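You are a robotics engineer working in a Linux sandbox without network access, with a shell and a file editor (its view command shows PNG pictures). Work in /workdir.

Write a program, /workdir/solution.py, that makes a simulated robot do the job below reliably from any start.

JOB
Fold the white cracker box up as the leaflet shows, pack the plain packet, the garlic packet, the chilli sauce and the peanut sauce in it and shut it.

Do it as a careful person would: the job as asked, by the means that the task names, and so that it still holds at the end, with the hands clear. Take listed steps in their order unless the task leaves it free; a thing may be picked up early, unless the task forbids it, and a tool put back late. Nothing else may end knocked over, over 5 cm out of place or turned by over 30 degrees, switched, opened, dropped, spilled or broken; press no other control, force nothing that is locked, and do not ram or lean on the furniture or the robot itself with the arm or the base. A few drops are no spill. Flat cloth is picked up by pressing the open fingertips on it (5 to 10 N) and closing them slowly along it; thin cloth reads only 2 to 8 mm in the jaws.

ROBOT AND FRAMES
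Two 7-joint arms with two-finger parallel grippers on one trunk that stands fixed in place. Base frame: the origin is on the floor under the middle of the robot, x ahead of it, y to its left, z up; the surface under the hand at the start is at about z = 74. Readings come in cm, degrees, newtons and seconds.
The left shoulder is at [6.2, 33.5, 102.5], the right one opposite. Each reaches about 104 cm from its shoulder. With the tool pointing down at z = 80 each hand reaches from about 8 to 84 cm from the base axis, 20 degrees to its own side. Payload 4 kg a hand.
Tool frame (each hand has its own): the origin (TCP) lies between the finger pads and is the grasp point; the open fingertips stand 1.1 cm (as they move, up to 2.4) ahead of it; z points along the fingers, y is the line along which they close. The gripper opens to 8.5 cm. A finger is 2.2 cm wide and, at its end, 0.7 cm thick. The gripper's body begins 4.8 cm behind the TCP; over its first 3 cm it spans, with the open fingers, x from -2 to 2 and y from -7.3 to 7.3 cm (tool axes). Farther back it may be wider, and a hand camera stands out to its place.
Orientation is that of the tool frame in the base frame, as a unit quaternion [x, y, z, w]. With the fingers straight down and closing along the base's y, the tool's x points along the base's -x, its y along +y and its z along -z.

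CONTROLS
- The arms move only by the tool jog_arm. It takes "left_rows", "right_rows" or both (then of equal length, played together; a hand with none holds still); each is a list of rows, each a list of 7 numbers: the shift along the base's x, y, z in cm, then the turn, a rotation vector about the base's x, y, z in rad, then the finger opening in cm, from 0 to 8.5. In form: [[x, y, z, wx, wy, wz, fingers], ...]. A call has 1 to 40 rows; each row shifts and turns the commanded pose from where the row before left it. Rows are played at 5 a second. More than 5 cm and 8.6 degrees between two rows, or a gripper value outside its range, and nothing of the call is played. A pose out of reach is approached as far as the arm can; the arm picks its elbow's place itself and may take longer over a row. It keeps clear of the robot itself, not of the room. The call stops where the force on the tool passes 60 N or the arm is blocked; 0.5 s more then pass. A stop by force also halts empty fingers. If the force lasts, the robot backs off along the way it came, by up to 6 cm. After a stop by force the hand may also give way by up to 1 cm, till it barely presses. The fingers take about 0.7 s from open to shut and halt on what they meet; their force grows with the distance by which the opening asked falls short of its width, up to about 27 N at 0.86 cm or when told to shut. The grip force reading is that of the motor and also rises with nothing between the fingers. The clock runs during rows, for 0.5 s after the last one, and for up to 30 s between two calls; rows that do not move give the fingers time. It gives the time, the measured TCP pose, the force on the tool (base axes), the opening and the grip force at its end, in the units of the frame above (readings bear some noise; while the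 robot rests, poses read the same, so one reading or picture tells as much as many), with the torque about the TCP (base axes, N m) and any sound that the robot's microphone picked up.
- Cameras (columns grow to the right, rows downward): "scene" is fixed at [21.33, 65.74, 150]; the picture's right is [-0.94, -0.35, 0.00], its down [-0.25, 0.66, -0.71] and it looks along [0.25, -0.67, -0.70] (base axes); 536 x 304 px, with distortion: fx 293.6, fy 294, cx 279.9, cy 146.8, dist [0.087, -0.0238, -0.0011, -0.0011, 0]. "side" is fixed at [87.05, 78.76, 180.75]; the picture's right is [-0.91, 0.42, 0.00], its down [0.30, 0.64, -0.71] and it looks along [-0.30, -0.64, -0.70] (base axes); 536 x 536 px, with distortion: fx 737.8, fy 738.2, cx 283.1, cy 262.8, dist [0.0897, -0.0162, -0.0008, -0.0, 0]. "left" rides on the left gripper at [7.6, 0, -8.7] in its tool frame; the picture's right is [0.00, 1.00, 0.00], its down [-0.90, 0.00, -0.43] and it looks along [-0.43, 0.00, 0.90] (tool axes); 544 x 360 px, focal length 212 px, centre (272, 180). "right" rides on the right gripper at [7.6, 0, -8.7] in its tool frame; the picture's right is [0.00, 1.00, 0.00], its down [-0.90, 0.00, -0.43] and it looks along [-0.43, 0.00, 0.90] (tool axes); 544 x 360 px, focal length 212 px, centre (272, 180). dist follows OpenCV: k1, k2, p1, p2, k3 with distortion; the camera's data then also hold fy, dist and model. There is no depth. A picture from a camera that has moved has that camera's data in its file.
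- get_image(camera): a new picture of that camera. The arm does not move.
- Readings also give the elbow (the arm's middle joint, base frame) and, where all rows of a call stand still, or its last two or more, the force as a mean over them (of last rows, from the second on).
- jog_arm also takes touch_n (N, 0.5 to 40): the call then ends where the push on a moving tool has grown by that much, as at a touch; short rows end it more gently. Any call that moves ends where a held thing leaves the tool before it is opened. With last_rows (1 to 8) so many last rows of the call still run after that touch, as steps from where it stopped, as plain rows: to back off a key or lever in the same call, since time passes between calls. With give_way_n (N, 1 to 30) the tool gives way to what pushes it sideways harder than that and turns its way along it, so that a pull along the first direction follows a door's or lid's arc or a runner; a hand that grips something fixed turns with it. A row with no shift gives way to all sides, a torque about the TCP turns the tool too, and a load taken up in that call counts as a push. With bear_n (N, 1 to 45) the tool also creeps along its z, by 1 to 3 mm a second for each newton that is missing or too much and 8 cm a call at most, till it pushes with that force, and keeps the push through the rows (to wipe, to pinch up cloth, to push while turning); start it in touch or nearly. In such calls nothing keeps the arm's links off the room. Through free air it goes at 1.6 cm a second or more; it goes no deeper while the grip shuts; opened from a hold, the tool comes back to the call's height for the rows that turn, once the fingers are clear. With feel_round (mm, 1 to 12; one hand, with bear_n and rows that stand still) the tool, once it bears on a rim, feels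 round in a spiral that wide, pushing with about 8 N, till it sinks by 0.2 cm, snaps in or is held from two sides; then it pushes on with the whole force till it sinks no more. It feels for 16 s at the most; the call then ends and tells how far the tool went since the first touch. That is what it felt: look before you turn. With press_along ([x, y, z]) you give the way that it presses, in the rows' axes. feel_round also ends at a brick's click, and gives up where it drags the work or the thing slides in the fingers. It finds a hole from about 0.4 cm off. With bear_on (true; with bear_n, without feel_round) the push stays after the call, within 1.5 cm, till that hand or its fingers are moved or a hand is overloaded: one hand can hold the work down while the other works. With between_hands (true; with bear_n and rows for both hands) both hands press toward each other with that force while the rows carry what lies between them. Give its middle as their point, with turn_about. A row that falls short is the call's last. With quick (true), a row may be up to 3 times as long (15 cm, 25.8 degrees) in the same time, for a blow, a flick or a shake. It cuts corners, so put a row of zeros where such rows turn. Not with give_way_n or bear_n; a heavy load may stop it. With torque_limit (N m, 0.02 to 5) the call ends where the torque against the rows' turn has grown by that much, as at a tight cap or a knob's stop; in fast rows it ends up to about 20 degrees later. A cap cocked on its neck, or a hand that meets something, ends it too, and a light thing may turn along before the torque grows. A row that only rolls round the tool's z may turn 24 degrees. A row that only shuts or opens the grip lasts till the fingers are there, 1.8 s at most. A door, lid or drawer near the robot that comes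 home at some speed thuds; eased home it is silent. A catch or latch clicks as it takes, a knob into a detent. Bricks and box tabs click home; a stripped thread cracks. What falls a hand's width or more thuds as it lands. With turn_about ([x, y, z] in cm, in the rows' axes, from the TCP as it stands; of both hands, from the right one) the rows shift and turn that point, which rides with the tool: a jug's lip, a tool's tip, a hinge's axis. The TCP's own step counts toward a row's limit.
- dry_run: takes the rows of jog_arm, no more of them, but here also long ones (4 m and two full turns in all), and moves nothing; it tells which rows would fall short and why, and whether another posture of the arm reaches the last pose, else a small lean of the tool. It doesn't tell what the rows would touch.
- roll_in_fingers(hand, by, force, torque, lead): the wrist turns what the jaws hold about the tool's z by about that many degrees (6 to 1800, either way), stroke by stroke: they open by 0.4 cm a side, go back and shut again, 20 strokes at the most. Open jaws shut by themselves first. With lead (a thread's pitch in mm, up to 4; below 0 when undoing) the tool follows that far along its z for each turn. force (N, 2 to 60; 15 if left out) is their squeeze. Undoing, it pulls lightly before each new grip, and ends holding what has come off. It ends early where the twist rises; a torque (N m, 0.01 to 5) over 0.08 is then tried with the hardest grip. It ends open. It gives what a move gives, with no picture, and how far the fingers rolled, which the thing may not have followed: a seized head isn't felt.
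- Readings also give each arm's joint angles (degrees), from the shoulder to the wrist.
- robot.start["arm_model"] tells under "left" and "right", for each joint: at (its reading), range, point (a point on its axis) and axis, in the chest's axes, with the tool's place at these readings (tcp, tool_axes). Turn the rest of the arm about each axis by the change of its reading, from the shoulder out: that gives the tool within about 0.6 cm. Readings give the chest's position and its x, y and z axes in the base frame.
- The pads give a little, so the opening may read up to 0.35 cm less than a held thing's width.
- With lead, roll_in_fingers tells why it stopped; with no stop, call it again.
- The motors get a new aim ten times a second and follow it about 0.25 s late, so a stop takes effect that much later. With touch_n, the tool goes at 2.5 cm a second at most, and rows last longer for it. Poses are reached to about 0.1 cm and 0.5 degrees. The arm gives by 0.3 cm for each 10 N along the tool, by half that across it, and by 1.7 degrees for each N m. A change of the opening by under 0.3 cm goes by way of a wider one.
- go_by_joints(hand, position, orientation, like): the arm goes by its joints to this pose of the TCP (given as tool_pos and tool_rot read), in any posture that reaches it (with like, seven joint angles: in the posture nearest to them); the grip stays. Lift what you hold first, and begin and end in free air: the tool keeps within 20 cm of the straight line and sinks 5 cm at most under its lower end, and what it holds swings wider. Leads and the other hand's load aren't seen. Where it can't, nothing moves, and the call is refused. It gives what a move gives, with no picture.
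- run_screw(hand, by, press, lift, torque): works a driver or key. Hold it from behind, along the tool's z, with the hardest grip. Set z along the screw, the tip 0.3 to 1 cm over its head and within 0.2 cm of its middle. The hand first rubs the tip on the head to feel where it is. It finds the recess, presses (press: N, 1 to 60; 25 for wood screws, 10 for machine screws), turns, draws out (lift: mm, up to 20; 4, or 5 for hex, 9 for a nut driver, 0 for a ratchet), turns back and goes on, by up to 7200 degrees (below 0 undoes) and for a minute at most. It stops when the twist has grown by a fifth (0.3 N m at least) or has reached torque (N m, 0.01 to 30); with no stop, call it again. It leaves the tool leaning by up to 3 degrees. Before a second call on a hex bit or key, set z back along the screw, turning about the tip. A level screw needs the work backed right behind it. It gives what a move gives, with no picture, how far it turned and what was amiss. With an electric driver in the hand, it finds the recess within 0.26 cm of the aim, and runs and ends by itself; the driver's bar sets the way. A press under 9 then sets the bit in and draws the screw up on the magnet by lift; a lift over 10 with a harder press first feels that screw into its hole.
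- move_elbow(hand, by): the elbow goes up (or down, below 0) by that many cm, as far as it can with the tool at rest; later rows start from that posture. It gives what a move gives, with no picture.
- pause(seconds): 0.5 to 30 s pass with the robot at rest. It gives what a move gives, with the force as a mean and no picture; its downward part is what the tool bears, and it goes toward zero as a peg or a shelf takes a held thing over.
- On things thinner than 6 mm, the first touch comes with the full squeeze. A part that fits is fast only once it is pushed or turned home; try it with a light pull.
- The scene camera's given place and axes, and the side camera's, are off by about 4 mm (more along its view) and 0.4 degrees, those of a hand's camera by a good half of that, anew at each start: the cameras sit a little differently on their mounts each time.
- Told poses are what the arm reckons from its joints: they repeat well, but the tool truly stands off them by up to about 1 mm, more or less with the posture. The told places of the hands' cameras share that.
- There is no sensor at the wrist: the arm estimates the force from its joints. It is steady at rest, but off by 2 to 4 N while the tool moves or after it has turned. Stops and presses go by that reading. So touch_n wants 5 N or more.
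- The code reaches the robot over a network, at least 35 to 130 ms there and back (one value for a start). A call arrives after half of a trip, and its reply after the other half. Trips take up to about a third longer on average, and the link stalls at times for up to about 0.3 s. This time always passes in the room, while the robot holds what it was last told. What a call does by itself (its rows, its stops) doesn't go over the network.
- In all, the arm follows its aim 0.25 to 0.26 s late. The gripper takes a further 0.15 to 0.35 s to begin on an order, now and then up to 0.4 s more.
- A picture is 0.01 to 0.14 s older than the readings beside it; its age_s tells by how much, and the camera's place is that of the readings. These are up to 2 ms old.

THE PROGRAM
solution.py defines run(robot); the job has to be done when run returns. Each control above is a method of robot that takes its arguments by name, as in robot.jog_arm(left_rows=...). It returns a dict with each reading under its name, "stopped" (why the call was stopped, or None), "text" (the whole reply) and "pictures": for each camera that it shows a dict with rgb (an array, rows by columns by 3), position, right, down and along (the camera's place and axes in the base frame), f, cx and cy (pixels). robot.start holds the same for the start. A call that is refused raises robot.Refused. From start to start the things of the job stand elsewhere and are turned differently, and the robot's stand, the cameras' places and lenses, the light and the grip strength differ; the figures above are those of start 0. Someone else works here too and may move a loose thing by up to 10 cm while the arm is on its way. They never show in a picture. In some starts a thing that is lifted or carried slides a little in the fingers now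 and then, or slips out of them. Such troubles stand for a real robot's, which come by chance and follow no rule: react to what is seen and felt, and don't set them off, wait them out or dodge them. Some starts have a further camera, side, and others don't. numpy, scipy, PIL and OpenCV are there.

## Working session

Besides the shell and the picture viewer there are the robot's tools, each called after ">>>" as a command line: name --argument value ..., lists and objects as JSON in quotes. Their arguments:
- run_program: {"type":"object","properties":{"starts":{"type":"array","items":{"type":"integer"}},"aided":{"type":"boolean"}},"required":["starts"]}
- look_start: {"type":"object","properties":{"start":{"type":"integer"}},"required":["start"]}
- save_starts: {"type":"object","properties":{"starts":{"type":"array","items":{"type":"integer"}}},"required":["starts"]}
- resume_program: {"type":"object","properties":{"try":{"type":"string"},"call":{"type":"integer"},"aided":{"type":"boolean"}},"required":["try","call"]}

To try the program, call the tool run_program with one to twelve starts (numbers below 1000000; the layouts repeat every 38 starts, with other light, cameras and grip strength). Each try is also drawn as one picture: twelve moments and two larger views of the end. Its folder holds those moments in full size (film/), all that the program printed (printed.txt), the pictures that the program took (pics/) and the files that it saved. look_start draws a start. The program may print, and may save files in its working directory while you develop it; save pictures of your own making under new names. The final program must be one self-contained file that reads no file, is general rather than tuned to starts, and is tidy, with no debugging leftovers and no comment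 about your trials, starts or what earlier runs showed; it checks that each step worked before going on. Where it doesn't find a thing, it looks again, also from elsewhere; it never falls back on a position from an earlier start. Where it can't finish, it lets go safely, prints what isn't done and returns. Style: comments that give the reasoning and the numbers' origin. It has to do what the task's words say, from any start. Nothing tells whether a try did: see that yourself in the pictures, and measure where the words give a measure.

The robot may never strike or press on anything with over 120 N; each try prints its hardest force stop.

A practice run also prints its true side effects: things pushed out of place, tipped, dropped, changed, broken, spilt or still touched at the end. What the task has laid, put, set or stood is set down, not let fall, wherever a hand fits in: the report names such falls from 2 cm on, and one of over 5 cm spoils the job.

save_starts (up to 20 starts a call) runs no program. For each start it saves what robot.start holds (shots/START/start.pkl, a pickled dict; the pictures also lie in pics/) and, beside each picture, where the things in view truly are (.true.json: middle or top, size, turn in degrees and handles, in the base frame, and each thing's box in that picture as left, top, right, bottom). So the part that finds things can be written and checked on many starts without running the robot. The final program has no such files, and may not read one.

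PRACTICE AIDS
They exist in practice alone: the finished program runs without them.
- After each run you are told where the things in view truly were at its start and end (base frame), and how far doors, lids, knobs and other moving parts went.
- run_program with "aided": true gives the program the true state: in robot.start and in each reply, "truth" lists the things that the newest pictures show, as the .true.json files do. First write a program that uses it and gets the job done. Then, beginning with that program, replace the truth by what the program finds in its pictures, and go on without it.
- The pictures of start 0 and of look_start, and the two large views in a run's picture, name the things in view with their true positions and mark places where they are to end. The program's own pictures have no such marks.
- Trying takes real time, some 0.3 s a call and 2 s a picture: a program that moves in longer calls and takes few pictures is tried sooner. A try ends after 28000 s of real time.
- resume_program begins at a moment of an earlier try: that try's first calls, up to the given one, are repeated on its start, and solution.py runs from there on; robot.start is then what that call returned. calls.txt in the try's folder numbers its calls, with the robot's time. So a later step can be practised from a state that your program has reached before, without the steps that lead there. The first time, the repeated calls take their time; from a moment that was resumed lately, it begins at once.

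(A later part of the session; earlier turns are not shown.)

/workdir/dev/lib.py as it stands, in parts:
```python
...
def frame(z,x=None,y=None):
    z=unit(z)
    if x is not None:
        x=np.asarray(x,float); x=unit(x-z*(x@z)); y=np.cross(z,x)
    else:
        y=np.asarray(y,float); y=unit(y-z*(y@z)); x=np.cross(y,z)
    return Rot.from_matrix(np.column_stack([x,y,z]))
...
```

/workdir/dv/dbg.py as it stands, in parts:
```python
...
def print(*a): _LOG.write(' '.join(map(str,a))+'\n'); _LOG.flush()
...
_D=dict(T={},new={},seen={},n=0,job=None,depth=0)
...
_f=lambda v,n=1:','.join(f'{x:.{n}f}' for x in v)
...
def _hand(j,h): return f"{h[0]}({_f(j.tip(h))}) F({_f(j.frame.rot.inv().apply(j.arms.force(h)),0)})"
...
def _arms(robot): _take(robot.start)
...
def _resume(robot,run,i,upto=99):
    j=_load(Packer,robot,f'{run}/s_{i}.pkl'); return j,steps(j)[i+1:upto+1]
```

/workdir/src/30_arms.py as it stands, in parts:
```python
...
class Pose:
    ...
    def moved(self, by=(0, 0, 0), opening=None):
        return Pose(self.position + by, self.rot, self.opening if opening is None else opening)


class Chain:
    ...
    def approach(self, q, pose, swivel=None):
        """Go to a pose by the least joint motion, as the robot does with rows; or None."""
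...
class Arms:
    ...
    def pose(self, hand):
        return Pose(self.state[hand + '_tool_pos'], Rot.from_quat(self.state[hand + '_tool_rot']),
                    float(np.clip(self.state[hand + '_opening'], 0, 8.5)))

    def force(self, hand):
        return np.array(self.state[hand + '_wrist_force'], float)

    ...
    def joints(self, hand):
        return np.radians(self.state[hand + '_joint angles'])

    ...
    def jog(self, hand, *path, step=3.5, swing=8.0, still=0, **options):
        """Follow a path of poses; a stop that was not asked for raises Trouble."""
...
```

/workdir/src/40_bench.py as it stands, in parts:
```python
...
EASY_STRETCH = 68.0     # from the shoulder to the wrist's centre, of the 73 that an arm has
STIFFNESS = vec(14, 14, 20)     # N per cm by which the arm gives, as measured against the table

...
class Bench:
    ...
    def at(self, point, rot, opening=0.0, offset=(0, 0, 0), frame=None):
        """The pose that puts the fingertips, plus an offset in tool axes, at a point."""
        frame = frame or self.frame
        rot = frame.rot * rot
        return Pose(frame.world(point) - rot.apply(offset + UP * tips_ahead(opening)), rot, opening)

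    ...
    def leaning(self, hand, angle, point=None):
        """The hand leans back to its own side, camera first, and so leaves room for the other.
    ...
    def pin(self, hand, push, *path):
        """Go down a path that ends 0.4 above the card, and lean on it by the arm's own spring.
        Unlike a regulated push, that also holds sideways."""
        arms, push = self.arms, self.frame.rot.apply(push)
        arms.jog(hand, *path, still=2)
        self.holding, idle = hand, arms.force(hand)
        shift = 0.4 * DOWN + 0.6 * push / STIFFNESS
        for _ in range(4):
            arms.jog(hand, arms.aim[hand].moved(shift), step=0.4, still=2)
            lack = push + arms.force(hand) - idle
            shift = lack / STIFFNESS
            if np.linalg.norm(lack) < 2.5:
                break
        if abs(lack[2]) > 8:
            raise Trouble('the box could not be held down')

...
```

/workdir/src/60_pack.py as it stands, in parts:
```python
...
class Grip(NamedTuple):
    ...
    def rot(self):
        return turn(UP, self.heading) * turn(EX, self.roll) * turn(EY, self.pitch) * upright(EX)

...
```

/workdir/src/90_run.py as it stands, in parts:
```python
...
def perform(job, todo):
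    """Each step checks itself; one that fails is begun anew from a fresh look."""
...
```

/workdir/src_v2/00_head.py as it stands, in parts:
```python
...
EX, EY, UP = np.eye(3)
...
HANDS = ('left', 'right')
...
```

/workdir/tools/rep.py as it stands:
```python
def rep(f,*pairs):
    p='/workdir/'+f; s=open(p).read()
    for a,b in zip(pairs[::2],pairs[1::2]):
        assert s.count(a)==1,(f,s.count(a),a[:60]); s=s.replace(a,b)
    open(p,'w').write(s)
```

>>> resume_program --try "080_start1" --call 21 --aided true

```text
start 1: the program ran to its end; ended at 83 s after 3 calls; force stops 0; side effects: order box is still touched; picture: runs/082_start1/film.png
truly, at the start (base frame, cm): white cracker box middle [53.1, 47.2, 74.1], turned 47.0 degrees; plain packet middle [59.7, 15.2, 75.7], turned 112.0 degrees; white cracker box inside top [53.0, 47.3, 74.3], turned 47.0 degrees; garlic packet middle [66.6, 23.0, 75.7], turned 159.0 degrees; chilli sauce middle [75.0, 29.6, 75.7], turned 59.0 degrees; peanut sauce middle [86.5, 25.0, 75.7], turned 102.0 degrees; white cracker box back wall middle [45.4, 54.5, 74.1], turned to -0.0 degrees (shut 90.0, open 0.0); white cracker box right back ear middle [53.7, 63.2, 74.1], turned to 0.0 degrees (shut 90.0, open 0.0); white cracker box lid middle [38.1, 61.4, 74.1], turned to 0.0 degrees (shut 90.0, open 0.0); white cracker box right lid wing middle [45.5, 69.6, 74.1], turned to 0.0 degrees (shut 90.0, open 0.0); white cracker box right side middle [61.4, 56.0, 74.1], turned to 0.0 degrees (shut 90.0, open 0.0); white cracker box left back ear middle [37.2, 45.7, 74.1], turned to 0.0 degrees (shut 90.0, open 0.0); white cracker box left lid wing middle [30.3, 53.6, 74.1], turned to 0.0 degrees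 (shut 90.0, open 0.0); white cracker box lid flap middle [31.1, 68.0, 74.1], turned to 0.0 degrees (shut 90.0, open 0.0); white cracker box left side middle [44.8, 38.4, 74.1], turned to 0.0 degrees (shut 90.0, open 0.0); white cracker box front wall middle [60.8, 39.9, 74.1], turned to -0.0 degrees (shut 90.0, open 0.0)
truly, at the end (base frame, cm): white cracker box middle [53.6, 47.9, 74.1], turned 47.0 degrees; plain packet middle [59.7, 15.2, 75.7], turned 112.0 degrees; white cracker box inside top [53.4, 48.0, 74.3], turned 47.0 degrees; garlic packet middle [66.6, 23.0, 75.7], turned 159.0 degrees; chilli sauce middle [75.0, 29.6, 75.7], turned 59.0 degrees; peanut sauce middle [86.5, 25.0, 75.7], turned 102.0 degrees; white cracker box left side middle [45.3, 39.1, 74.2], turned to 0.1 degrees (shut 90.0, open 0.0); white cracker box left front ear middle [53.1, 31.7, 74.2], turned to 0.0 degrees (shut 90.0, open 0.0); white cracker box front wall middle [61.3, 40.6, 74.2], turned to 0.0 degrees (shut 90.0, open 0.0); white cracker box left back ear middle [37.6, 46.3, 74.2], turned to 0.1 degrees (shut 90.0, open 0.0); white cracker box wall top middle [63.3, 38.7, 74.2], turned to -0.0 degrees (shut 90.0, open 0.0); white cracker box back wall middle [45.9, 55.1, 74.1], turned to 0.0 degrees (shut 90.0, open 0.0); white cracker box inner wall middle [65.2, 36.9, 74.2], turned to -0.0 degrees (shut 90.0, open 0.0); white cracker box right side middle [61.8, 56.6, 74.2], turned to 0.1 degrees (shut 90.0, open 0.0); white cracker box right front ear middle [69.6, 49.3, 74.2], turned to 0.0 degrees (shut 90.0, open 0.0); white cracker box left lid wing middle [30.7, 54.2, 74.2], turned to 0.1 degrees (shut 90.0, open 0.0)
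truly, parts that move: white cracker box back wall turns from 90 (shut) to 0 (open) degrees: -0 at the start, -0 to -0 on the way, 0 at the end; white cracker box right back ear turns from 90 (shut) to 0 (open) degrees: 0 at the start, 0 to 0 on the way, 0 at the end; white cracker box lid turns from 90 (shut) to 0 (open) degrees: 0 at the start, 0 to 0 on the way, 0 at the end; white cracker box right lid wing turns from 90 (shut) to 0 (open) degrees: 0 at the start, 0 to 0 on the way, 0 at the end; white cracker box right side turns from 90 (shut) to 0 (open) degrees: 0 at the start, 0 to 0.1 on the way, 0.1 at the end; white cracker box left back ear turns from 90 (shut) to 0 (open) degrees: 0 at the start, 0 to 0.1 on the way, 0.1 at the end; white cracker box left lid wing turns from 90 (shut) to 0 (open) degrees: 0 at the start, 0 to 0.1 on the way, 0.1 at the end; white cracker box lid flap turns from 90 (shut) to 0 (open) degrees: 0 at the start, 0 to 0 on the way, 0 at the end
```

```bash
cd /workdir; cat runs/$(ls runs | tail -1)/log.txt | cut -c1-150
```

```text
22 look r e(0.0,-0.1,-0.1) 116/126  
   start r(-6.9,-1.9,1.3) F(-1,0,-2) l(2.4,6.1,20.0) F(0,1,-2) e(0.0,-0.1,-0.1) 
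  TEXT 24 stopped in row 13 (right hand): the arm was blocked (hand on something outside); the commanded pose is now the 1,0,-1 2,0,-1
a move of the right hand ended early: stopped in row 13 (right hand): the arm was blocked (hand on something outside); the commanded pose is now the m
```

```bash
cd /workdir; python3 - <<'E'
import sys,re; sys.path.insert(0,'tools')
from rep import rep
rep('src/40_bench.py','''            lack = push + arms.force(hand) - idle
            shift = lack / STIFFNESS
            if np.linalg.norm(lack) < 2.5:
                break
        if abs(lack[2]) > 8:
''','''            borne = idle - arms.force(hand)
            # A stretched arm is so soft that it has to make do with a share of the force.
            spare = MOST_GIVE - np.linalg.norm(arms.pose(hand).position - arms.aim[hand].position)
            share = min(1, (borne[2] - spare * STIFFNESS[2]) / push[2])
            lack = share * push - borne
            shift = lack / STIFFNESS
            if np.linalg.norm(lack) < 2.5:
                break
        if abs(lack[2]) > 8 or share < 0.5:
''',"""        for _ in range(4):
            arms.jog(hand, arms.aim[hand].moved(shift)""","""        for _ in range(5):
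            arms.jog(hand, arms.aim[hand].moved(shift)""",
"STIFFNESS = vec","MOST_GIVE = 3.4         # an arm that is held some 3.6 off its aim counts as blocked\nSTIFFNESS = vec")
E
cat > dv/e1.py <<'E'
def run(robot):
    _arms(robot); j,st=_resume(robot,'080_start1',0,21); _D['n']=17
    perform(j,st)
E
./build e1.py
```

```text
(no output)
```

>>> resume_program --try "080_start1" --call 17 --aided true

```text
start 1: the program ran to its end; ended at 170 s after 59 calls; force stops 0; side effects: none; picture: runs/083_start1/film.png
truly, at the start (base frame, cm): white cracker box middle [53.1, 47.2, 74.1], turned 47.0 degrees; plain packet middle [59.7, 15.2, 75.7], turned 112.0 degrees; white cracker box inside top [53.0, 47.3, 74.3], turned 47.0 degrees; garlic packet middle [66.6, 23.0, 75.7], turned 159.0 degrees; chilli sauce middle [75.0, 29.6, 75.7], turned 59.0 degrees; peanut sauce middle [86.5, 25.0, 75.7], turned 102.0 degrees; white cracker box back wall middle [45.4, 54.5, 74.1], turned to -0.0 degrees (shut 90.0, open 0.0); white cracker box right back ear middle [53.7, 63.2, 74.1], turned to 0.0 degrees (shut 90.0, open 0.0); white cracker box lid middle [38.1, 61.4, 74.1], turned to 0.0 degrees (shut 90.0, open 0.0); white cracker box right lid wing middle [45.5, 69.6, 74.1], turned to 0.0 degrees (shut 90.0, open 0.0); white cracker box right side middle [61.4, 56.0, 74.1], turned to 0.0 degrees (shut 90.0, open 0.0); white cracker box left back ear middle [37.2, 45.7, 74.1], turned to 0.0 degrees (shut 90.0, open 0.0); white cracker box left lid wing middle [30.3, 53.6, 74.1], turned to 0.0 degrees (shut 90.0, open 0.0); white cracker box lid flap middle [31.1, 68.0, 74.1], turned to 0.0 degrees (shut 90.0, open 0.0); white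 cracker box left side middle [44.8, 38.4, 74.1], turned to 0.0 degrees (shut 90.0, open 0.0); white cracker box front wall middle [60.8, 39.9, 74.1], turned to -0.0 degrees (shut 90.0, open 0.0)
truly, at the end (base frame, cm): white cracker box middle [56.4, 52.1, 74.1], turned 49.0 degrees; plain packet middle [59.7, 15.2, 75.7], turned 112.0 degrees; white cracker box inside top [56.3, 52.2, 74.3], turned 49.0 degrees; garlic packet middle [66.6, 23.0, 75.7], turned 159.0 degrees; chilli sauce middle [75.0, 29.6, 75.7], turned 59.0 degrees; peanut sauce middle [86.5, 25.0, 75.7], turned 102.0 degrees; white cracker box left side middle [48.4, 43.0, 74.2], turned to 0.2 degrees (shut 90.0, open 0.0); white cracker box left front ear middle [56.5, 35.9, 74.2], turned to 0.0 degrees (shut 90.0, open 0.0); white cracker box front wall middle [64.4, 45.1, 74.2], turned to 0.0 degrees (shut 90.0, open 0.0); white cracker box left back ear middle [40.6, 50.0, 74.2], turned to 0.1 degrees (shut 90.0, open 0.0); white cracker box wall top middle [66.4, 43.3, 74.2], turned to -0.0 degrees (shut 90.0, open 0.0); white cracker box back wall middle [48.5, 59.1, 74.1], turned to 0.0 degrees (shut 90.0, open 0.0); white cracker box inner wall middle [68.4, 41.5, 74.2], turned to -0.0 degrees (shut 90.0, open 0.0); white cracker box right back ear middle [56.5, 68.1, 74.2], turned to 0.2 degrees (shut 90.0, open 0.0); white cracker box right side middle [64.4, 61.1, 74.2], turned to 0.2 degrees (shut 90.0, open 0.0); white cracker box lid middle [41.0, 65.7, 74.1], turned to -0.0 degrees (shut 90.0, open 0.0)
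truly, parts that move: white cracker box back wall turns from 90 (shut) to 0 (open) degrees: -0 at the start, -0 to 0.1 on the way, 0 at the end; white cracker box right back ear turns from 90 (shut) to 0 (open) degrees: 0 at the start, 0 to 0.2 on the way, 0.2 at the end; white cracker box lid turns from 90 (shut) to 0 (open) degrees: 0 at the start, 0 to 0 on the way, -0 at the end; white cracker box right lid wing turns from 90 (shut) to 0 (open) degrees: 0 at the start, 0 to 0 on the way, 0 at the end; white cracker box right side turns from 90 (shut) to 0 (open) degrees: 0 at the start, 0 to 0.2 on the way, 0.2 at the end; white cracker box left back ear turns from 90 (shut) to 0 (open) degrees: 0 at the start, 0 to 0.1 on the way, 0.1 at the end; white cracker box left lid wing turns from 90 (shut) to 0 (open) degrees: 0 at the start, 0 to 0.2 on the way, 0.2 at the end; white cracker box lid flap turns from 90 (shut) to 0 (open) degrees: 0 at the start, 0 to 0 on the way, 0 at the end
```

```bash
cd /workdir; cat runs/$(ls runs | tail -1)/log.txt | grep -v "notice\|carry\|look . e(-\?0.[0-3],-\?0.[0-3],-\?0.[0-9]) [0-9/]*  $" | cut -c1-130 | head -100
```

```text
  TEXT 26 stopped in row 3 (right hand): the arm was blocked (hand on something outside); the commanded pose is now the  0,1,-2 -0
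26 FAIL 1 e(-0.6,-1.0,-0.3) 
Could not fold the first side up: a move of the right hand ended early: stopped in row 3 (right hand): the arm was blocked (hand o
  TEXT 38 stopped in row 4 (right hand): the arm was blocked (hand on something outside); the commanded pose is now the  0,1,-2 -1
38 FAIL 1 e(-0.7,-1.1,-0.3) 
Could not fold the first side up: a move of the right hand ended early: stopped in row 4 (right hand): the arm was blocked (hand o
  TEXT 50 stopped in row 3 (right hand): the arm was blocked (hand on something outside); the commanded pose is now the  1,1,-1 -0
50 FAIL 1 e(-0.7,-1.0,-0.5) 
Could not fold the first side up: a move of the right hand ended early: stopped in row 3 (right hand): the arm was blocked (hand o
  TEXT 62 stopped in row 3 (right hand): the arm was blocked (hand on something outside); the commanded pose is now the  0,1,-0 0,
62 FAIL 1 e(-0.6,-1.1,-0.5) 
Could not fold the first side up: a move of the right hand ended early: stopped in row 3 (right hand): the arm was blocked (hand o
  TEXT 74 stopped in row 3 (right hand): the arm was blocked (hand on something outside); the commanded pose is now the  0,2,-1 -0
74 FAIL 1 e(-0.6,-1.1,-0.2) 
Could not fold the first side up: a move of the right hand ended early: stopped in row 3 (right hand): the arm was blocked (hand o
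Not done: fold the first side up; slide the blank within reach; fold the second side up; fold the near back ear in; fold the far b
```

```bash
cd /workdir; cat > dv/e1.py <<'E'
def run(robot):
    _arms(robot); j,st=_resume(robot,'080_start1',0,1); _D['n']=21
    for h in HANDS: j.arms.aim[h]=j.arms.pose(h).moved(opening=0)
    A=j.arms; h='right'
    def sh():
        lag=j.frame.rot.inv().apply(A.aim[h].position-A.pose(h).position)
        q=A.joints(h); c=A.chain[h]; dq=np.degrees(c.approach(q,A.aim[h])-c.approach(q,A.pose(h)))
        return f"{_hand(j,h)} lag {_f(lag)} |{np.linalg.norm(lag):.2f}| dq {_f(dq)}"
    for x,back,step in ((-7,.33,.25),(-7,0,.25),(-7,.15,.25),(-21,.2,.25),(-7,.15,.7)):
        r=j.leaning(h,30,(-7,-2,1))
        A.jog(h,j.at((x,-4,5.5),r),j.at((x,-2,1.25),r),still=2); d=j.frame.rot.apply((-back,-back*.25,-1))
        L=[]
        try:
            A.jog(h,A.aim[h].moved(d*2.2),step=0.4,still=2)
            for k in range(10):
                L.append(sh())
                if A.force(h)[2]>46: break
                A.jog(h,A.aim[h].moved(d*step),step=0.4,still=2)
        except Trouble as e: pass
        print(x,back,step); print('   '+L[0]); print('   '+L[-1])
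        A.jog(h,A.aim[h].moved(UP*6))
E
./build e1.py
```

```text
(no output)
```

>>> resume_program --try "080_start1" --call 21 --aided true

```text
start 1: the program ran to its end; ended at 149 s after 52 calls; force stops 0; side effects: none; picture: runs/084_start1/film.png
truly, at the start (base frame, cm): white cracker box middle [53.1, 47.2, 74.1], turned 47.0 degrees; plain packet middle [59.7, 15.2, 75.7], turned 112.0 degrees; white cracker box inside top [53.0, 47.3, 74.3], turned 47.0 degrees; garlic packet middle [66.6, 23.0, 75.7], turned 159.0 degrees; chilli sauce middle [75.0, 29.6, 75.7], turned 59.0 degrees; peanut sauce middle [86.5, 25.0, 75.7], turned 102.0 degrees; white cracker box back wall middle [45.4, 54.5, 74.1], turned to -0.0 degrees (shut 90.0, open 0.0); white cracker box right back ear middle [53.7, 63.2, 74.1], turned to 0.0 degrees (shut 90.0, open 0.0); white cracker box lid middle [38.1, 61.4, 74.1], turned to 0.0 degrees (shut 90.0, open 0.0); white cracker box right lid wing middle [45.5, 69.6, 74.1], turned to 0.0 degrees (shut 90.0, open 0.0); white cracker box right side middle [61.4, 56.0, 74.1], turned to 0.0 degrees (shut 90.0, open 0.0); white cracker box left back ear middle [37.2, 45.7, 74.1], turned to 0.0 degrees (shut 90.0, open 0.0); white cracker box left lid wing middle [30.3, 53.6, 74.1], turned to 0.0 degrees (shut 90.0, open 0.0); white cracker box lid flap middle [31.1, 68.0, 74.1], turned to 0.0 degrees (shut 90.0, open 0.0); white cracker box left side middle [44.8, 38.4, 74.1], turned to 0.0 degrees (shut 90.0, open 0.0); white cracker box front wall middle [60.8, 39.9, 74.1], turned to -0.0 degrees (shut 90.0, open 0.0)
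truly, at the end (base frame, cm): white cracker box middle [53.7, 48.3, 74.1], turned 47.0 degrees; plain packet middle [59.7, 15.2, 75.7], turned 112.0 degrees; white cracker box inside top [53.6, 48.4, 74.3], turned 47.0 degrees; garlic packet middle [66.6, 23.0, 75.7], turned 159.0 degrees; chilli sauce middle [75.0, 29.6, 75.7], turned 59.0 degrees; peanut sauce middle [86.5, 25.0, 75.7], turned 102.0 degrees; white cracker box left side middle [45.5, 39.4, 74.2], turned to 0.1 degrees (shut 90.0, open 0.0); white cracker box left front ear middle [53.3, 32.1, 74.2], turned to 0.0 degrees (shut 90.0, open 0.0); white cracker box front wall middle [61.4, 41.0, 74.2], turned to 0.0 degrees (shut 90.0, open 0.0); white cracker box left back ear middle [37.8, 46.6, 74.2], turned to 0.1 degrees (shut 90.0, open 0.0); white cracker box wall top middle [63.4, 39.2, 74.2], turned to -0.0 degrees (shut 90.0, open 0.0); white cracker box inner wall middle [65.4, 37.3, 74.2], turned to -0.0 degrees (shut 90.0, open 0.0); white cracker box back wall middle [46.0, 55.5, 74.1], turned to 0.0 degrees (shut 90.0, open 0.0); white cracker box right side middle [61.9, 57.1, 74.2], turned to 0.0 degrees (shut 90.0, open 0.0); white cracker box right front ear middle [69.8, 49.7, 74.2], turned to 0.1 degrees (shut 90.0, open 0.0); white cracker box right back ear middle [54.2, 64.2, 74.2], turned to 0.1 degrees (shut 90.0, open 0.0)
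truly, parts that move: white cracker box back wall turns from 90 (shut) to 0 (open) degrees: -0 at the start, -0 to -0 on the way, 0 at the end; white cracker box right back ear turns from 90 (shut) to 0 (open) degrees: 0 at the start, 0 to 0.1 on the way, 0.1 at the end; white cracker box lid turns from 90 (shut) to 0 (open) degrees: 0 at the start, 0 to 0 on the way, 0 at the end; white cracker box right lid wing turns from 90 (shut) to 0 (open) degrees: 0 at the start, 0 to 0 on the way, 0 at the end; white cracker box right side turns from 90 (shut) to 0 (open) degrees: 0 at the start, 0 to 0 on the way, 0 at the end; white cracker box left back ear turns from 90 (shut) to 0 (open) degrees: 0 at the start, 0 to 0.1 on the way, 0.1 at the end; white cracker box left lid wing turns from 90 (shut) to 0 (open) degrees: 0 at the start, 0 to 0 on the way, 0 at the end; white cracker box lid flap turns from 90 (shut) to 0 (open) degrees: 0 at the start, 0 to 0 on the way, 0 at the end
```

```bash
cd /workdir; cat runs/$(ls runs | tail -1)/log.txt | cut -c1-130
```

```text
  TEXT 31 stopped in row 3 (right hand): the arm was blocked (hand on something outside); the commanded pose is now the  1,1,-1 0,
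-7 0.33 0.25
   r(-7.2,-2.0,0.6) F(1,1,10) lag -0.5,-0.1,-1.5 |1.63| dq 0.0,1.2,0.3,-0.8,-0.1,1.3,-0.4
   r(-7.2,-2.0,0.6) F(-2,-0,25) lag -1.0,-0.3,-3.2 |3.42| dq 0.0,2.3,0.4,-0.8,-0.1,1.4,-0.3
  TEXT 42 stopped in row 3 (right hand): the arm was blocked (hand on something outside); the commanded pose is now the  -0,0,-1 0
-7 0 0.25
   r(-6.6,-1.9,0.6) F(-6,-2,13) lag -0.4,-0.1,-1.6 |1.61| dq -0.0,1.1,-0.0,0.1,-0.1,-0.3,0.0
   r(-6.2,-1.8,0.6) F(-14,-3,28) lag -0.8,-0.2,-3.2 |3.34| dq -0.2,2.5,-0.2,-0.6,-0.1,0.2,0.3
  TEXT 53 stopped in row 3 (right hand): the arm was blocked (hand on something outside); the commanded pose is now the  0,2,-2 2,
-7 0.15 0.25
   r(-7.1,-2.0,0.6) F(-6,-2,15) lag -0.2,-0.0,-1.5 |1.55| dq 0.0,1.3,0.0,-0.5,0.0,0.0,0.1
   r(-6.9,-2.0,0.6) F(-11,-3,30) lag -0.6,-0.1,-3.2 |3.30| dq -0.1,2.8,-0.0,-1.4,0.0,0.8,0.2
-21 0.2 0.25
   r(-21.2,-2.0,0.5) F(-4,-2,18) lag -0.2,-0.1,-1.4 |1.43| dq -0.4,1.4,-0.4,-0.3,0.2,-0.2,0.2
   r(-21.2,-2.0,0.4) F(-14,-5,45) lag -0.6,-0.2,-3.6 |3.65| dq -0.7,3.7,-0.5,-1.4,0.6,0.4,0.4
  TEXT 72 stopped in row 4 (right hand): the arm was blocked (hand on something outside); the commanded pose is now the  -0,0,-1 0
-7 0.15 0.7
   r(-7.1,-2.0,0.6) F(-6,-2,15) lag -0.2,-0.1,-1.5 |1.55| dq -0.2,1.4,-0.2,-0.7,-0.0,0.3,0.2
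   r(-7.0,-2.0,0.6) F(-11,-3,27) lag -0.5,-0.2,-2.9 |2.93| dq -0.2,2.5,-0.1,-1.1,0.0,0.5,0.3
```

```bash
cd /workdir; sed -i 's/MOST_GIVE = 3.4         # an arm that is held some 3.6 off its aim counts as blocked/MOST_GIVE = 3.1         # an arm that is held some 3.5 off its aim counts as blocked/' src/40_bench.py; grep -n "MOST_GIVE" src/40_bench.py
cat > dv/e1.py <<'E'
def run(robot):
    _arms(robot); j,st=_resume(robot,'080_start1',0,21); _D['n']=17
    globals()['ATTEMPTS']=3
    perform(j,st)
E
./build e1.py
```

```text
8:MOST_GIVE = 3.1         # an arm that is held some 3.5 off its aim counts as blocked
225:            spare = MOST_GIVE - np.linalg.norm(arms.pose(hand).position - arms.aim[hand].position)
```

>>> resume_program --try "080_start1" --call 17 --aided true

```text
start 1: the program ran to its end; ended at 638 s after 247 calls; force stops 0; side effects: none; picture: runs/085_start1/film.png
truly, at the start (base frame, cm): white cracker box middle [53.1, 47.2, 74.1], turned 47.0 degrees; plain packet middle [59.7, 15.2, 75.7], turned 112.0 degrees; white cracker box inside top [53.0, 47.3, 74.3], turned 47.0 degrees; garlic packet middle [66.6, 23.0, 75.7], turned 159.0 degrees; chilli sauce middle [75.0, 29.6, 75.7], turned 59.0 degrees; peanut sauce middle [86.5, 25.0, 75.7], turned 102.0 degrees; white cracker box back wall middle [45.4, 54.5, 74.1], turned to -0.0 degrees (shut 90.0, open 0.0); white cracker box right back ear middle [53.7, 63.2, 74.1], turned to 0.0 degrees (shut 90.0, open 0.0); white cracker box lid middle [38.1, 61.4, 74.1], turned to 0.0 degrees (shut 90.0, open 0.0); white cracker box right lid wing middle [45.5, 69.6, 74.1], turned to 0.0 degrees (shut 90.0, open 0.0); white cracker box right side middle [61.4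, 56.0, 74.1], turned to 0.0 degrees (shut 90.0, open 0.0); white cracker box left back ear middle [37.2, 45.7, 74.1], turned to 0.0 degrees (shut 90.0, open 0.0); white cracker box left lid wing middle [30.3, 53.6, 74.1], turned to 0.0 degrees (shut 90.0, open 0.0); white cracker box lid flap middle [31.1, 68.0, 74.1], turned to 0.0 degrees (shut 90.0, open 0.0); white cracker box left side middle [44.8, 38.4, 74.1], turned to 0.0 degrees (shut 90.0, open 0.0); white cracker box front wall middle [60.8, 39.9, 74.1], turned to -0.0 degrees (shut 90.0, open 0.0)
truly, at the end (base frame, cm): white cracker box middle [41.7, 36.2, 74.2], turned -7.0 degrees; plain packet middle [59.7, 15.2, 75.7], turned 112.0 degrees; white cracker box inside top [41.7, 36.3, 74.3], turned -7.0 degrees; garlic packet middle [66.6, 23.0, 75.7], turned 159.0 degrees; chilli sauce middle [75.0, 29.6, 75.7], turned 59.0 degrees; peanut sauce middle [86.5, 25.0, 75.7], turned 102.0 degrees; white cracker box left back ear middle [35.9, 44.9, 76.5], turned to 88.0 degrees (shut 90.0, open 0.0); white cracker box back wall middle [43.1, 46.7, 74.1], turned to -0.0 degrees (shut 90.0, open 0.0); white cracker box right back ear middle [49.6, 43.1, 76.5], turned to 88.3 degrees (shut 90.0, open 0.0); white cracker box lid middle [44.4, 56.6, 74.1], turned to 0.0 degrees (shut 90.0, open 0.0); white cracker box left side middle [32.2, 37.4, 76.6], turned to 90.2 degrees (shut 90.0, open 0.0); white cracker box right side middle [51.3, 34.9, 76.6], turned to 90.1 degrees (shut 90.0, open 0.0); white cracker box left lid wing middle [33.5, 58.4, 74.2], turned to 0.2 degrees (shut 90.0, open 0.0); white cracker box wall top middle [40.7, 28.4, 78.9], turned to 93.7 degrees (shut 90.0, open 0.0);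 white cracker box right lid wing middle [55.4, 55.5, 74.2], turned to 0.4 degrees (shut 90.0, open 0.0); white cracker box inner wall middle [40.8, 28.8, 76.5], turned to 85.4 degrees (shut 90.0, open 0.0)
truly, parts that move: white cracker box back wall turns from 90 (shut) to 0 (open) degrees: -0 at the start, -0.5 to 0.2 on the way, -0 at the end; white cracker box right back ear turns from 90 (shut) to 0 (open) degrees: 0 at the start, -78.9 to 153.4 on the way, 88.3 at the end; white cracker box lid turns from 90 (shut) to 0 (open) degrees: 0 at the start, -0.2 to 0.2 on the way, 0 at the end; white cracker box right lid wing turns from 90 (shut) to 0 (open) degrees: 0 at the start, 0 to 0.5 on the way, 0.4 at the end; white cracker box right side turns from 90 (shut) to 0 (open) degrees: 0 at the start, 0 to 161.3 on the way, 90.1 at the end; white cracker box left back ear turns from 90 (shut) to 0 (open) degrees: 0 at the start, -77 to 154.2 on the way, 88 at the end; white cracker box left lid wing turns from 90 (shut) to 0 (open) degrees: 0 at the start, 0 to 0.2 on the way, 0.2 at the end; white cracker box lid flap turns from 90 (shut) to 0 (open) degrees: 0 at the start, 0 to 0.4 on the way, 0.4 at the end
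```

```bash
cd /workdir; cat runs/$(ls runs | tail -1)/log.txt | grep -v "notice\|carry\|look . e(-\?0.[0-3],-\?0.[0-3],-\?0.[0-9]) [0-9/]*  $" | cut -c1-130 | head -100
```

```text
27 pin r(-5.7,-1.9,0.6) F(-7,-1,23) 
33 lift_edge e(0.3,0.1,-1.1) RS=26
37 fold_over e(0.2,0.1,-0.9) RS=93 RFE=-42 RBE=-42
40 look l e(-0.1,-0.1,0.1) 149/167 RS~93 
40 == 1 fold_side t=113 e(-0.1,-0.1,0.1) 
40 best_place 53,48,48 -> 47,45,-1 
52 look l e(0.1,-0.1,0.1) 115/138  RS=90
52 == 2 place_for_walls t=139 e(0.1,-0.1,0.1) 
61 pin r(0.1,-1.9,0.9) F(7,-1,20) 
67 lift_edge e(-1.1,0.2,-0.1) LS=3
71 fold_over e(-1.1,0.2,0.1) 
74 look l e(0.0,0.1,0.1) 148/209 LS~10 
74 FAIL 3 e(0.0,0.1,0.1) 
Could not fold the second side up: the panel does not stand up.
87 pin r(-0.2,-1.9,0.9) F(5,-1,20) 
89 look l e(0.1,0.1,0.1) 157/193 LS~9 
94 lift_edge e(-1.5,0.2,0.4) LS=20
98 fold_over e(-1.4,0.2,0.4) LS=91 LFE=-39 LBE=-39
102 look l e(0.0,0.0,0.1) 160/205 LS~95 
102 == 3 fold_side t=239 e(0.0,0.0,0.1) 
113 pin r(0.1,-2.8,0.9) F(1,1,21) 
121 look l e(0.0,0.0,-0.0) 135/190  LS=84 LBE=89
  ear~ 92.0
121 == 4 fold_ear t=278 e(0.0,0.0,-0.0) 
128 look l e(-0.0,0.1,-0.1) 115/182  RS=86 RBE=89
  ear~ 90.5
128 == 5 fold_ear t=297 e(-0.0,0.1,-0.1) 
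128 best_place 48,44,-2 -> 46,44,145 
141 look l e(0.1,0.1,0.3) 92/130  RS=90
141 == 6 place_for_front t=340 e(0.1,0.1,0.3) 
  TEXT 150 stopped in row 5 (right hand): the arm was blocked; the commanded pose is now the measured one -1,0,-0 1,1,3
150 FAIL 7 e(0.1,-0.3,0.1) 
Could not fold the near front ear in: a move of the right hand ended early: stopped in row 5 (right hand): the arm was blocked; th
164 pin r(-0.0,2.8,0.9) F(-2,-5,26) 
172 look l e(-0.0,-0.1,0.1) 95/140  LFE=84
  ear~ 84.5
172 == 7 fold_ear t=412 e(-0.0,-0.1,0.1) 
179 look l e(-0.1,-0.0,0.1) 71/153  RS=87 RFE=86
  ear~ 89.0
179 == 8 fold_ear t=431 e(-0.1,-0.0,0.1) 
186 pin r(0.1,1.7,0.8) F(-2,4,29) 
194 lift_front e(0.0,-0.0,0.0) FW=6 WT=44 IW=14
199 look l e(0.0,-0.2,0.2) 97/126 FW~37 FW=34 WT=24 IW=1
199 == 9 raise_front t=489 e(0.0,-0.2,0.2) 
202 tip_front e(-0.1,-0.2,0.2) LS=88 LFE=93 RFE=92 FW=90 WT=75 IW=9
  TEXT 204 stopped in row 3 (left hand): the held thing left the tool; the commanded pose is now the measured one 0,3,3 1,2,3
208 roll_front e(0.1,0.1,-0.2) RS=90 LFE=90 RFE=90 WT=97 IW=60
  TEXT 214 heard: click, click
215 seat_front e(0.0,0.0,0.2) WT=94 IW=85
216 == 10 lock_front t=522 e(0.3,0.5,0.2) 
216 best_place 46,45,145 -> 40,35,-7 
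230 == 11 place_for_lid t=558 e(0.1,-0.2,0.2) 
  TEXT 239 stopped in row 4 (right hand): the arm was blocked; the commanded pose is now the measured one -1,-2,2 -0,-2,-1
239 FAIL 12 e(-0.3,-0.4,-0.0) 
Could not fold the far wing up: a move of the right hand ended early: stopped in row 4 (right hand): the arm was blocked; the comm
  TEXT 251 stopped in row 4 (right hand): the arm was blocked; the commanded pose is now the measured one 0,0,1 -1,-2,-0
251 FAIL 12 e(-0.3,-0.4,0.2) 
Could not fold the far wing up: a move of the right hand ended early: stopped in row 4 (right hand): the arm was blocked; the comm
  TEXT 262 stopped in row 4 (right hand): the arm was blocked; the commanded pose is now the measured one 1,-1,1 -0,-1,-1
262 FAIL 12 e(-0.3,-0.6,0.2) 
Could not fold the far wing up: a move of the right hand ended early: stopped in row 4 (right hand): the arm was blocked; the comm
Not done: fold the far wing up; fold the near wing up; fold the flap up; raise the back wall and the lid; pack the plain packet; p
```

```bash
cd /workdir; ls; wc -l src/*.py; cat src/00_head.py src/10_model.py
```

```text
__pycache__
build
dev
dv
fallback_069.py
lg
mk
pics
pv
runs
shots
solution.py
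src
src_v1
src_v2
start0
tools
view
   71 src/00_head.py
   74 src/10_model.py
  313 src/20_vision.py
   83 src/24_table.py
  110 src/26_goods.py
  226 src/30_arms.py
  325 src/40_bench.py
  385 src/50_fold.py
  231 src/60_pack.py
   44 src/90_run.py
 1862 total
"""Fold the cracker box, pack the four goods in it and shut it.

Lengths are cm, angles degrees, forces newtons. Most places are given in the box's
frame: the origin lies on the table under the middle of the box's floor, y points to
the lid, z up, and x to the side that is farther from the robot.
"""
import re
from itertools import product
from typing import NamedTuple

import cv2
import numpy as np
from scipy.optimize import least_squares
from scipy.spatial import cKDTree
from scipy.spatial.transform import Rotation as Rot

EX, EY, UP = np.eye(3)
DOWN = -UP
TABLE_Z = 74.0      # height of the surface under the hands, as the job states it
ATTEMPTS = 5
HANDS = ('left', 'right')
OTHER = {'left': 'right', 'right': 'left'}


class Trouble(Exception):
    """A step did not work and could not be put right."""


def vec(*parts):
    return np.array(parts, float)


def unit(v):
    return np.asarray(v, float) / np.linalg.norm(v)


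def cs(angle):
    return np.cos(np.radians(angle)), np.sin(np.radians(angle))


def wrap(angle, period=360.0):
    return (angle + period / 2) % period - period / 2


def turn(axis, angle):
    return Rot.from_rotvec(unit(axis) * np.radians(angle))


def tool(fingers, camera):
    """Orientation with the fingers along one direction and the camera towards another."""
    z = unit(fingers)
    x = unit(camera - z * (camera @ z))
    return Rot.from_matrix(np.column_stack([x, np.cross(z, x), z]))


class Frame:
    """A place and a heading on the table."""

    def __init__(self, x, y, yaw):
        self.pose = vec(x, y, yaw)
        self.origin = vec(x, y, TABLE_Z)
        self.yaw = yaw
        self.rot = turn(UP, yaw)

    def world(self, points):
        return self.origin + self.rot.apply(points)

    def local(self, points):
        return (np.asarray(points) - self.origin) @ self.rot.as_matrix()


# ---------------------------------------------------------------------------------------
# The blank. Its measures were read off pictures of the flat card.
# ---------------------------------------------------------------------------------------

CARD = 0.3          # thickness; the creases lie at half of it
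SIDE_X, SIDE_LEN = 9.65, 4.85
EAR_Y = 7.8
FRONT_Y, TOP_Y, INNER_Y, TABS_Y = -8.15, -12.97, -13.64, -18.35
BACK_Y, LID_Y, FLAP_Y, FLAP_LEN = 8.17, 12.98, 28.23, 4.05
WING_X, WING_LEN = 9.19, 4.05
TAB_X = 5.3
WALL_TOP = 5.1      # height of the folded walls
NEAR, FAR = -1, 1   # the sign of x on the two sides of the box


def _strip(y0, half0, y1, half1):
    return [(-half0, y0), (half0, y0), (half1, y1), (-half1, y1)]


def _panels():
    """name: (parent, point on the crease, direction away from it, convex outline)"""
    panels = {
        'floor': (None, None, None, _strip(FRONT_Y, SIDE_X, BACK_Y, SIDE_X)),
        'front': ('floor', EY * FRONT_Y, -EY, _strip(TOP_Y, 9.6, FRONT_Y, 9.6)),
        'top': ('front', EY * TOP_Y, -EY, _strip(INNER_Y, 9.45, TOP_Y, 9.45)),
        'inner': ('top', EY * INNER_Y, -EY, _strip(TABS_Y, 9.1, INNER_Y, 9.4)),
        'back': ('floor', EY * BACK_Y, EY, _strip(BACK_Y, 9.6, LID_Y, 9.6)),
        'lid': ('back', EY * LID_Y, EY, _strip(LID_Y, 9.25, FLAP_Y, 9.25)),
        'flap': ('lid', EY * FLAP_Y, EY, _strip(FLAP_Y, 8.8, FLAP_Y + FLAP_LEN, 7.6)),
    }
    for s in (NEAR, FAR):
        def mirrored(points):
            return [(s * x, y) for x, y in points]
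        edge = SIDE_X + SIDE_LEN
        panels['side', s] = ('floor', EX * s * SIDE_X, EX * s, mirrored(
            [(SIDE_X, -EAR_Y), (edge, -EAR_Y), (edge, EAR_Y), (SIDE_X, EAR_Y)]))
        panels['front ear', s] = (('side', s), -EY * EAR_Y, -EY, mirrored(
            [(9.9, -EAR_Y), (14.3, -EAR_Y), (14.3, -11.9), (13.3, -13.85), (9.9, -13.85)]))
        panels['back ear', s] = (('side', s), EY * EAR_Y, EY, mirrored(
            [(9.9, EAR_Y), (14.3, EAR_Y), (14.3, 11.35), (13.3, 13.35), (9.9, 13.35)]))
        panels['tab', s] = ('inner', None, None, mirrored(
            [(3.7, TABS_Y), (6.9, TABS_Y), (6.7, TABS_Y - 0.28), (3.9, TABS_Y - 0.28)]))
        panels['wing', s] = ('lid', EX * s * WING_X, EX * s, mirrored(
            [(WING_X, 13.4), (10.4, 13.9), (11.2, 14.6), (12.5, 16.4), (13.24, 17.9),
             (13.24, 26.1), (WING_X, 27.6)]))
    return panels


PANELS = _panels()


def card_faces(frame, angles):
    """Both faces of every panel in the base frame, for the given crease angles."""
    moved, faces = {None: (frame.rot.as_matrix(), frame.origin)}, {}
    for name, (parent, crease, outward, outline) in PANELS.items():
        rot, shift = moved[parent]
        if angles.get(name):
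            fold = turn(np.cross(outward, UP), angles[name]).as_matrix()
            pivot = crease + UP * CARD / 2
            rot, shift = rot @ fold, shift + rot @ (pivot - fold @ pivot)
        moved[name] = rot, shift
        flat = np.array([[(x, y, z) for x, y in outline] for z in (0.0, CARD)])
        faces[name] = flat @ rot.T + shift
    return faces


def lid_point(back, lid, along, inside=0.0):
    """(y, z) of a point of the lid, so far from its crease and so far off its inner face."""
    (c1, s1), (c2, s2) = cs(back), cs(back + lid)
    wall = LID_Y - BACK_Y
    return (BACK_Y + wall * c1 + along * c2 - inside * s2,
            CARD / 2 + wall * s1 + along * s2 + inside * c2)
```

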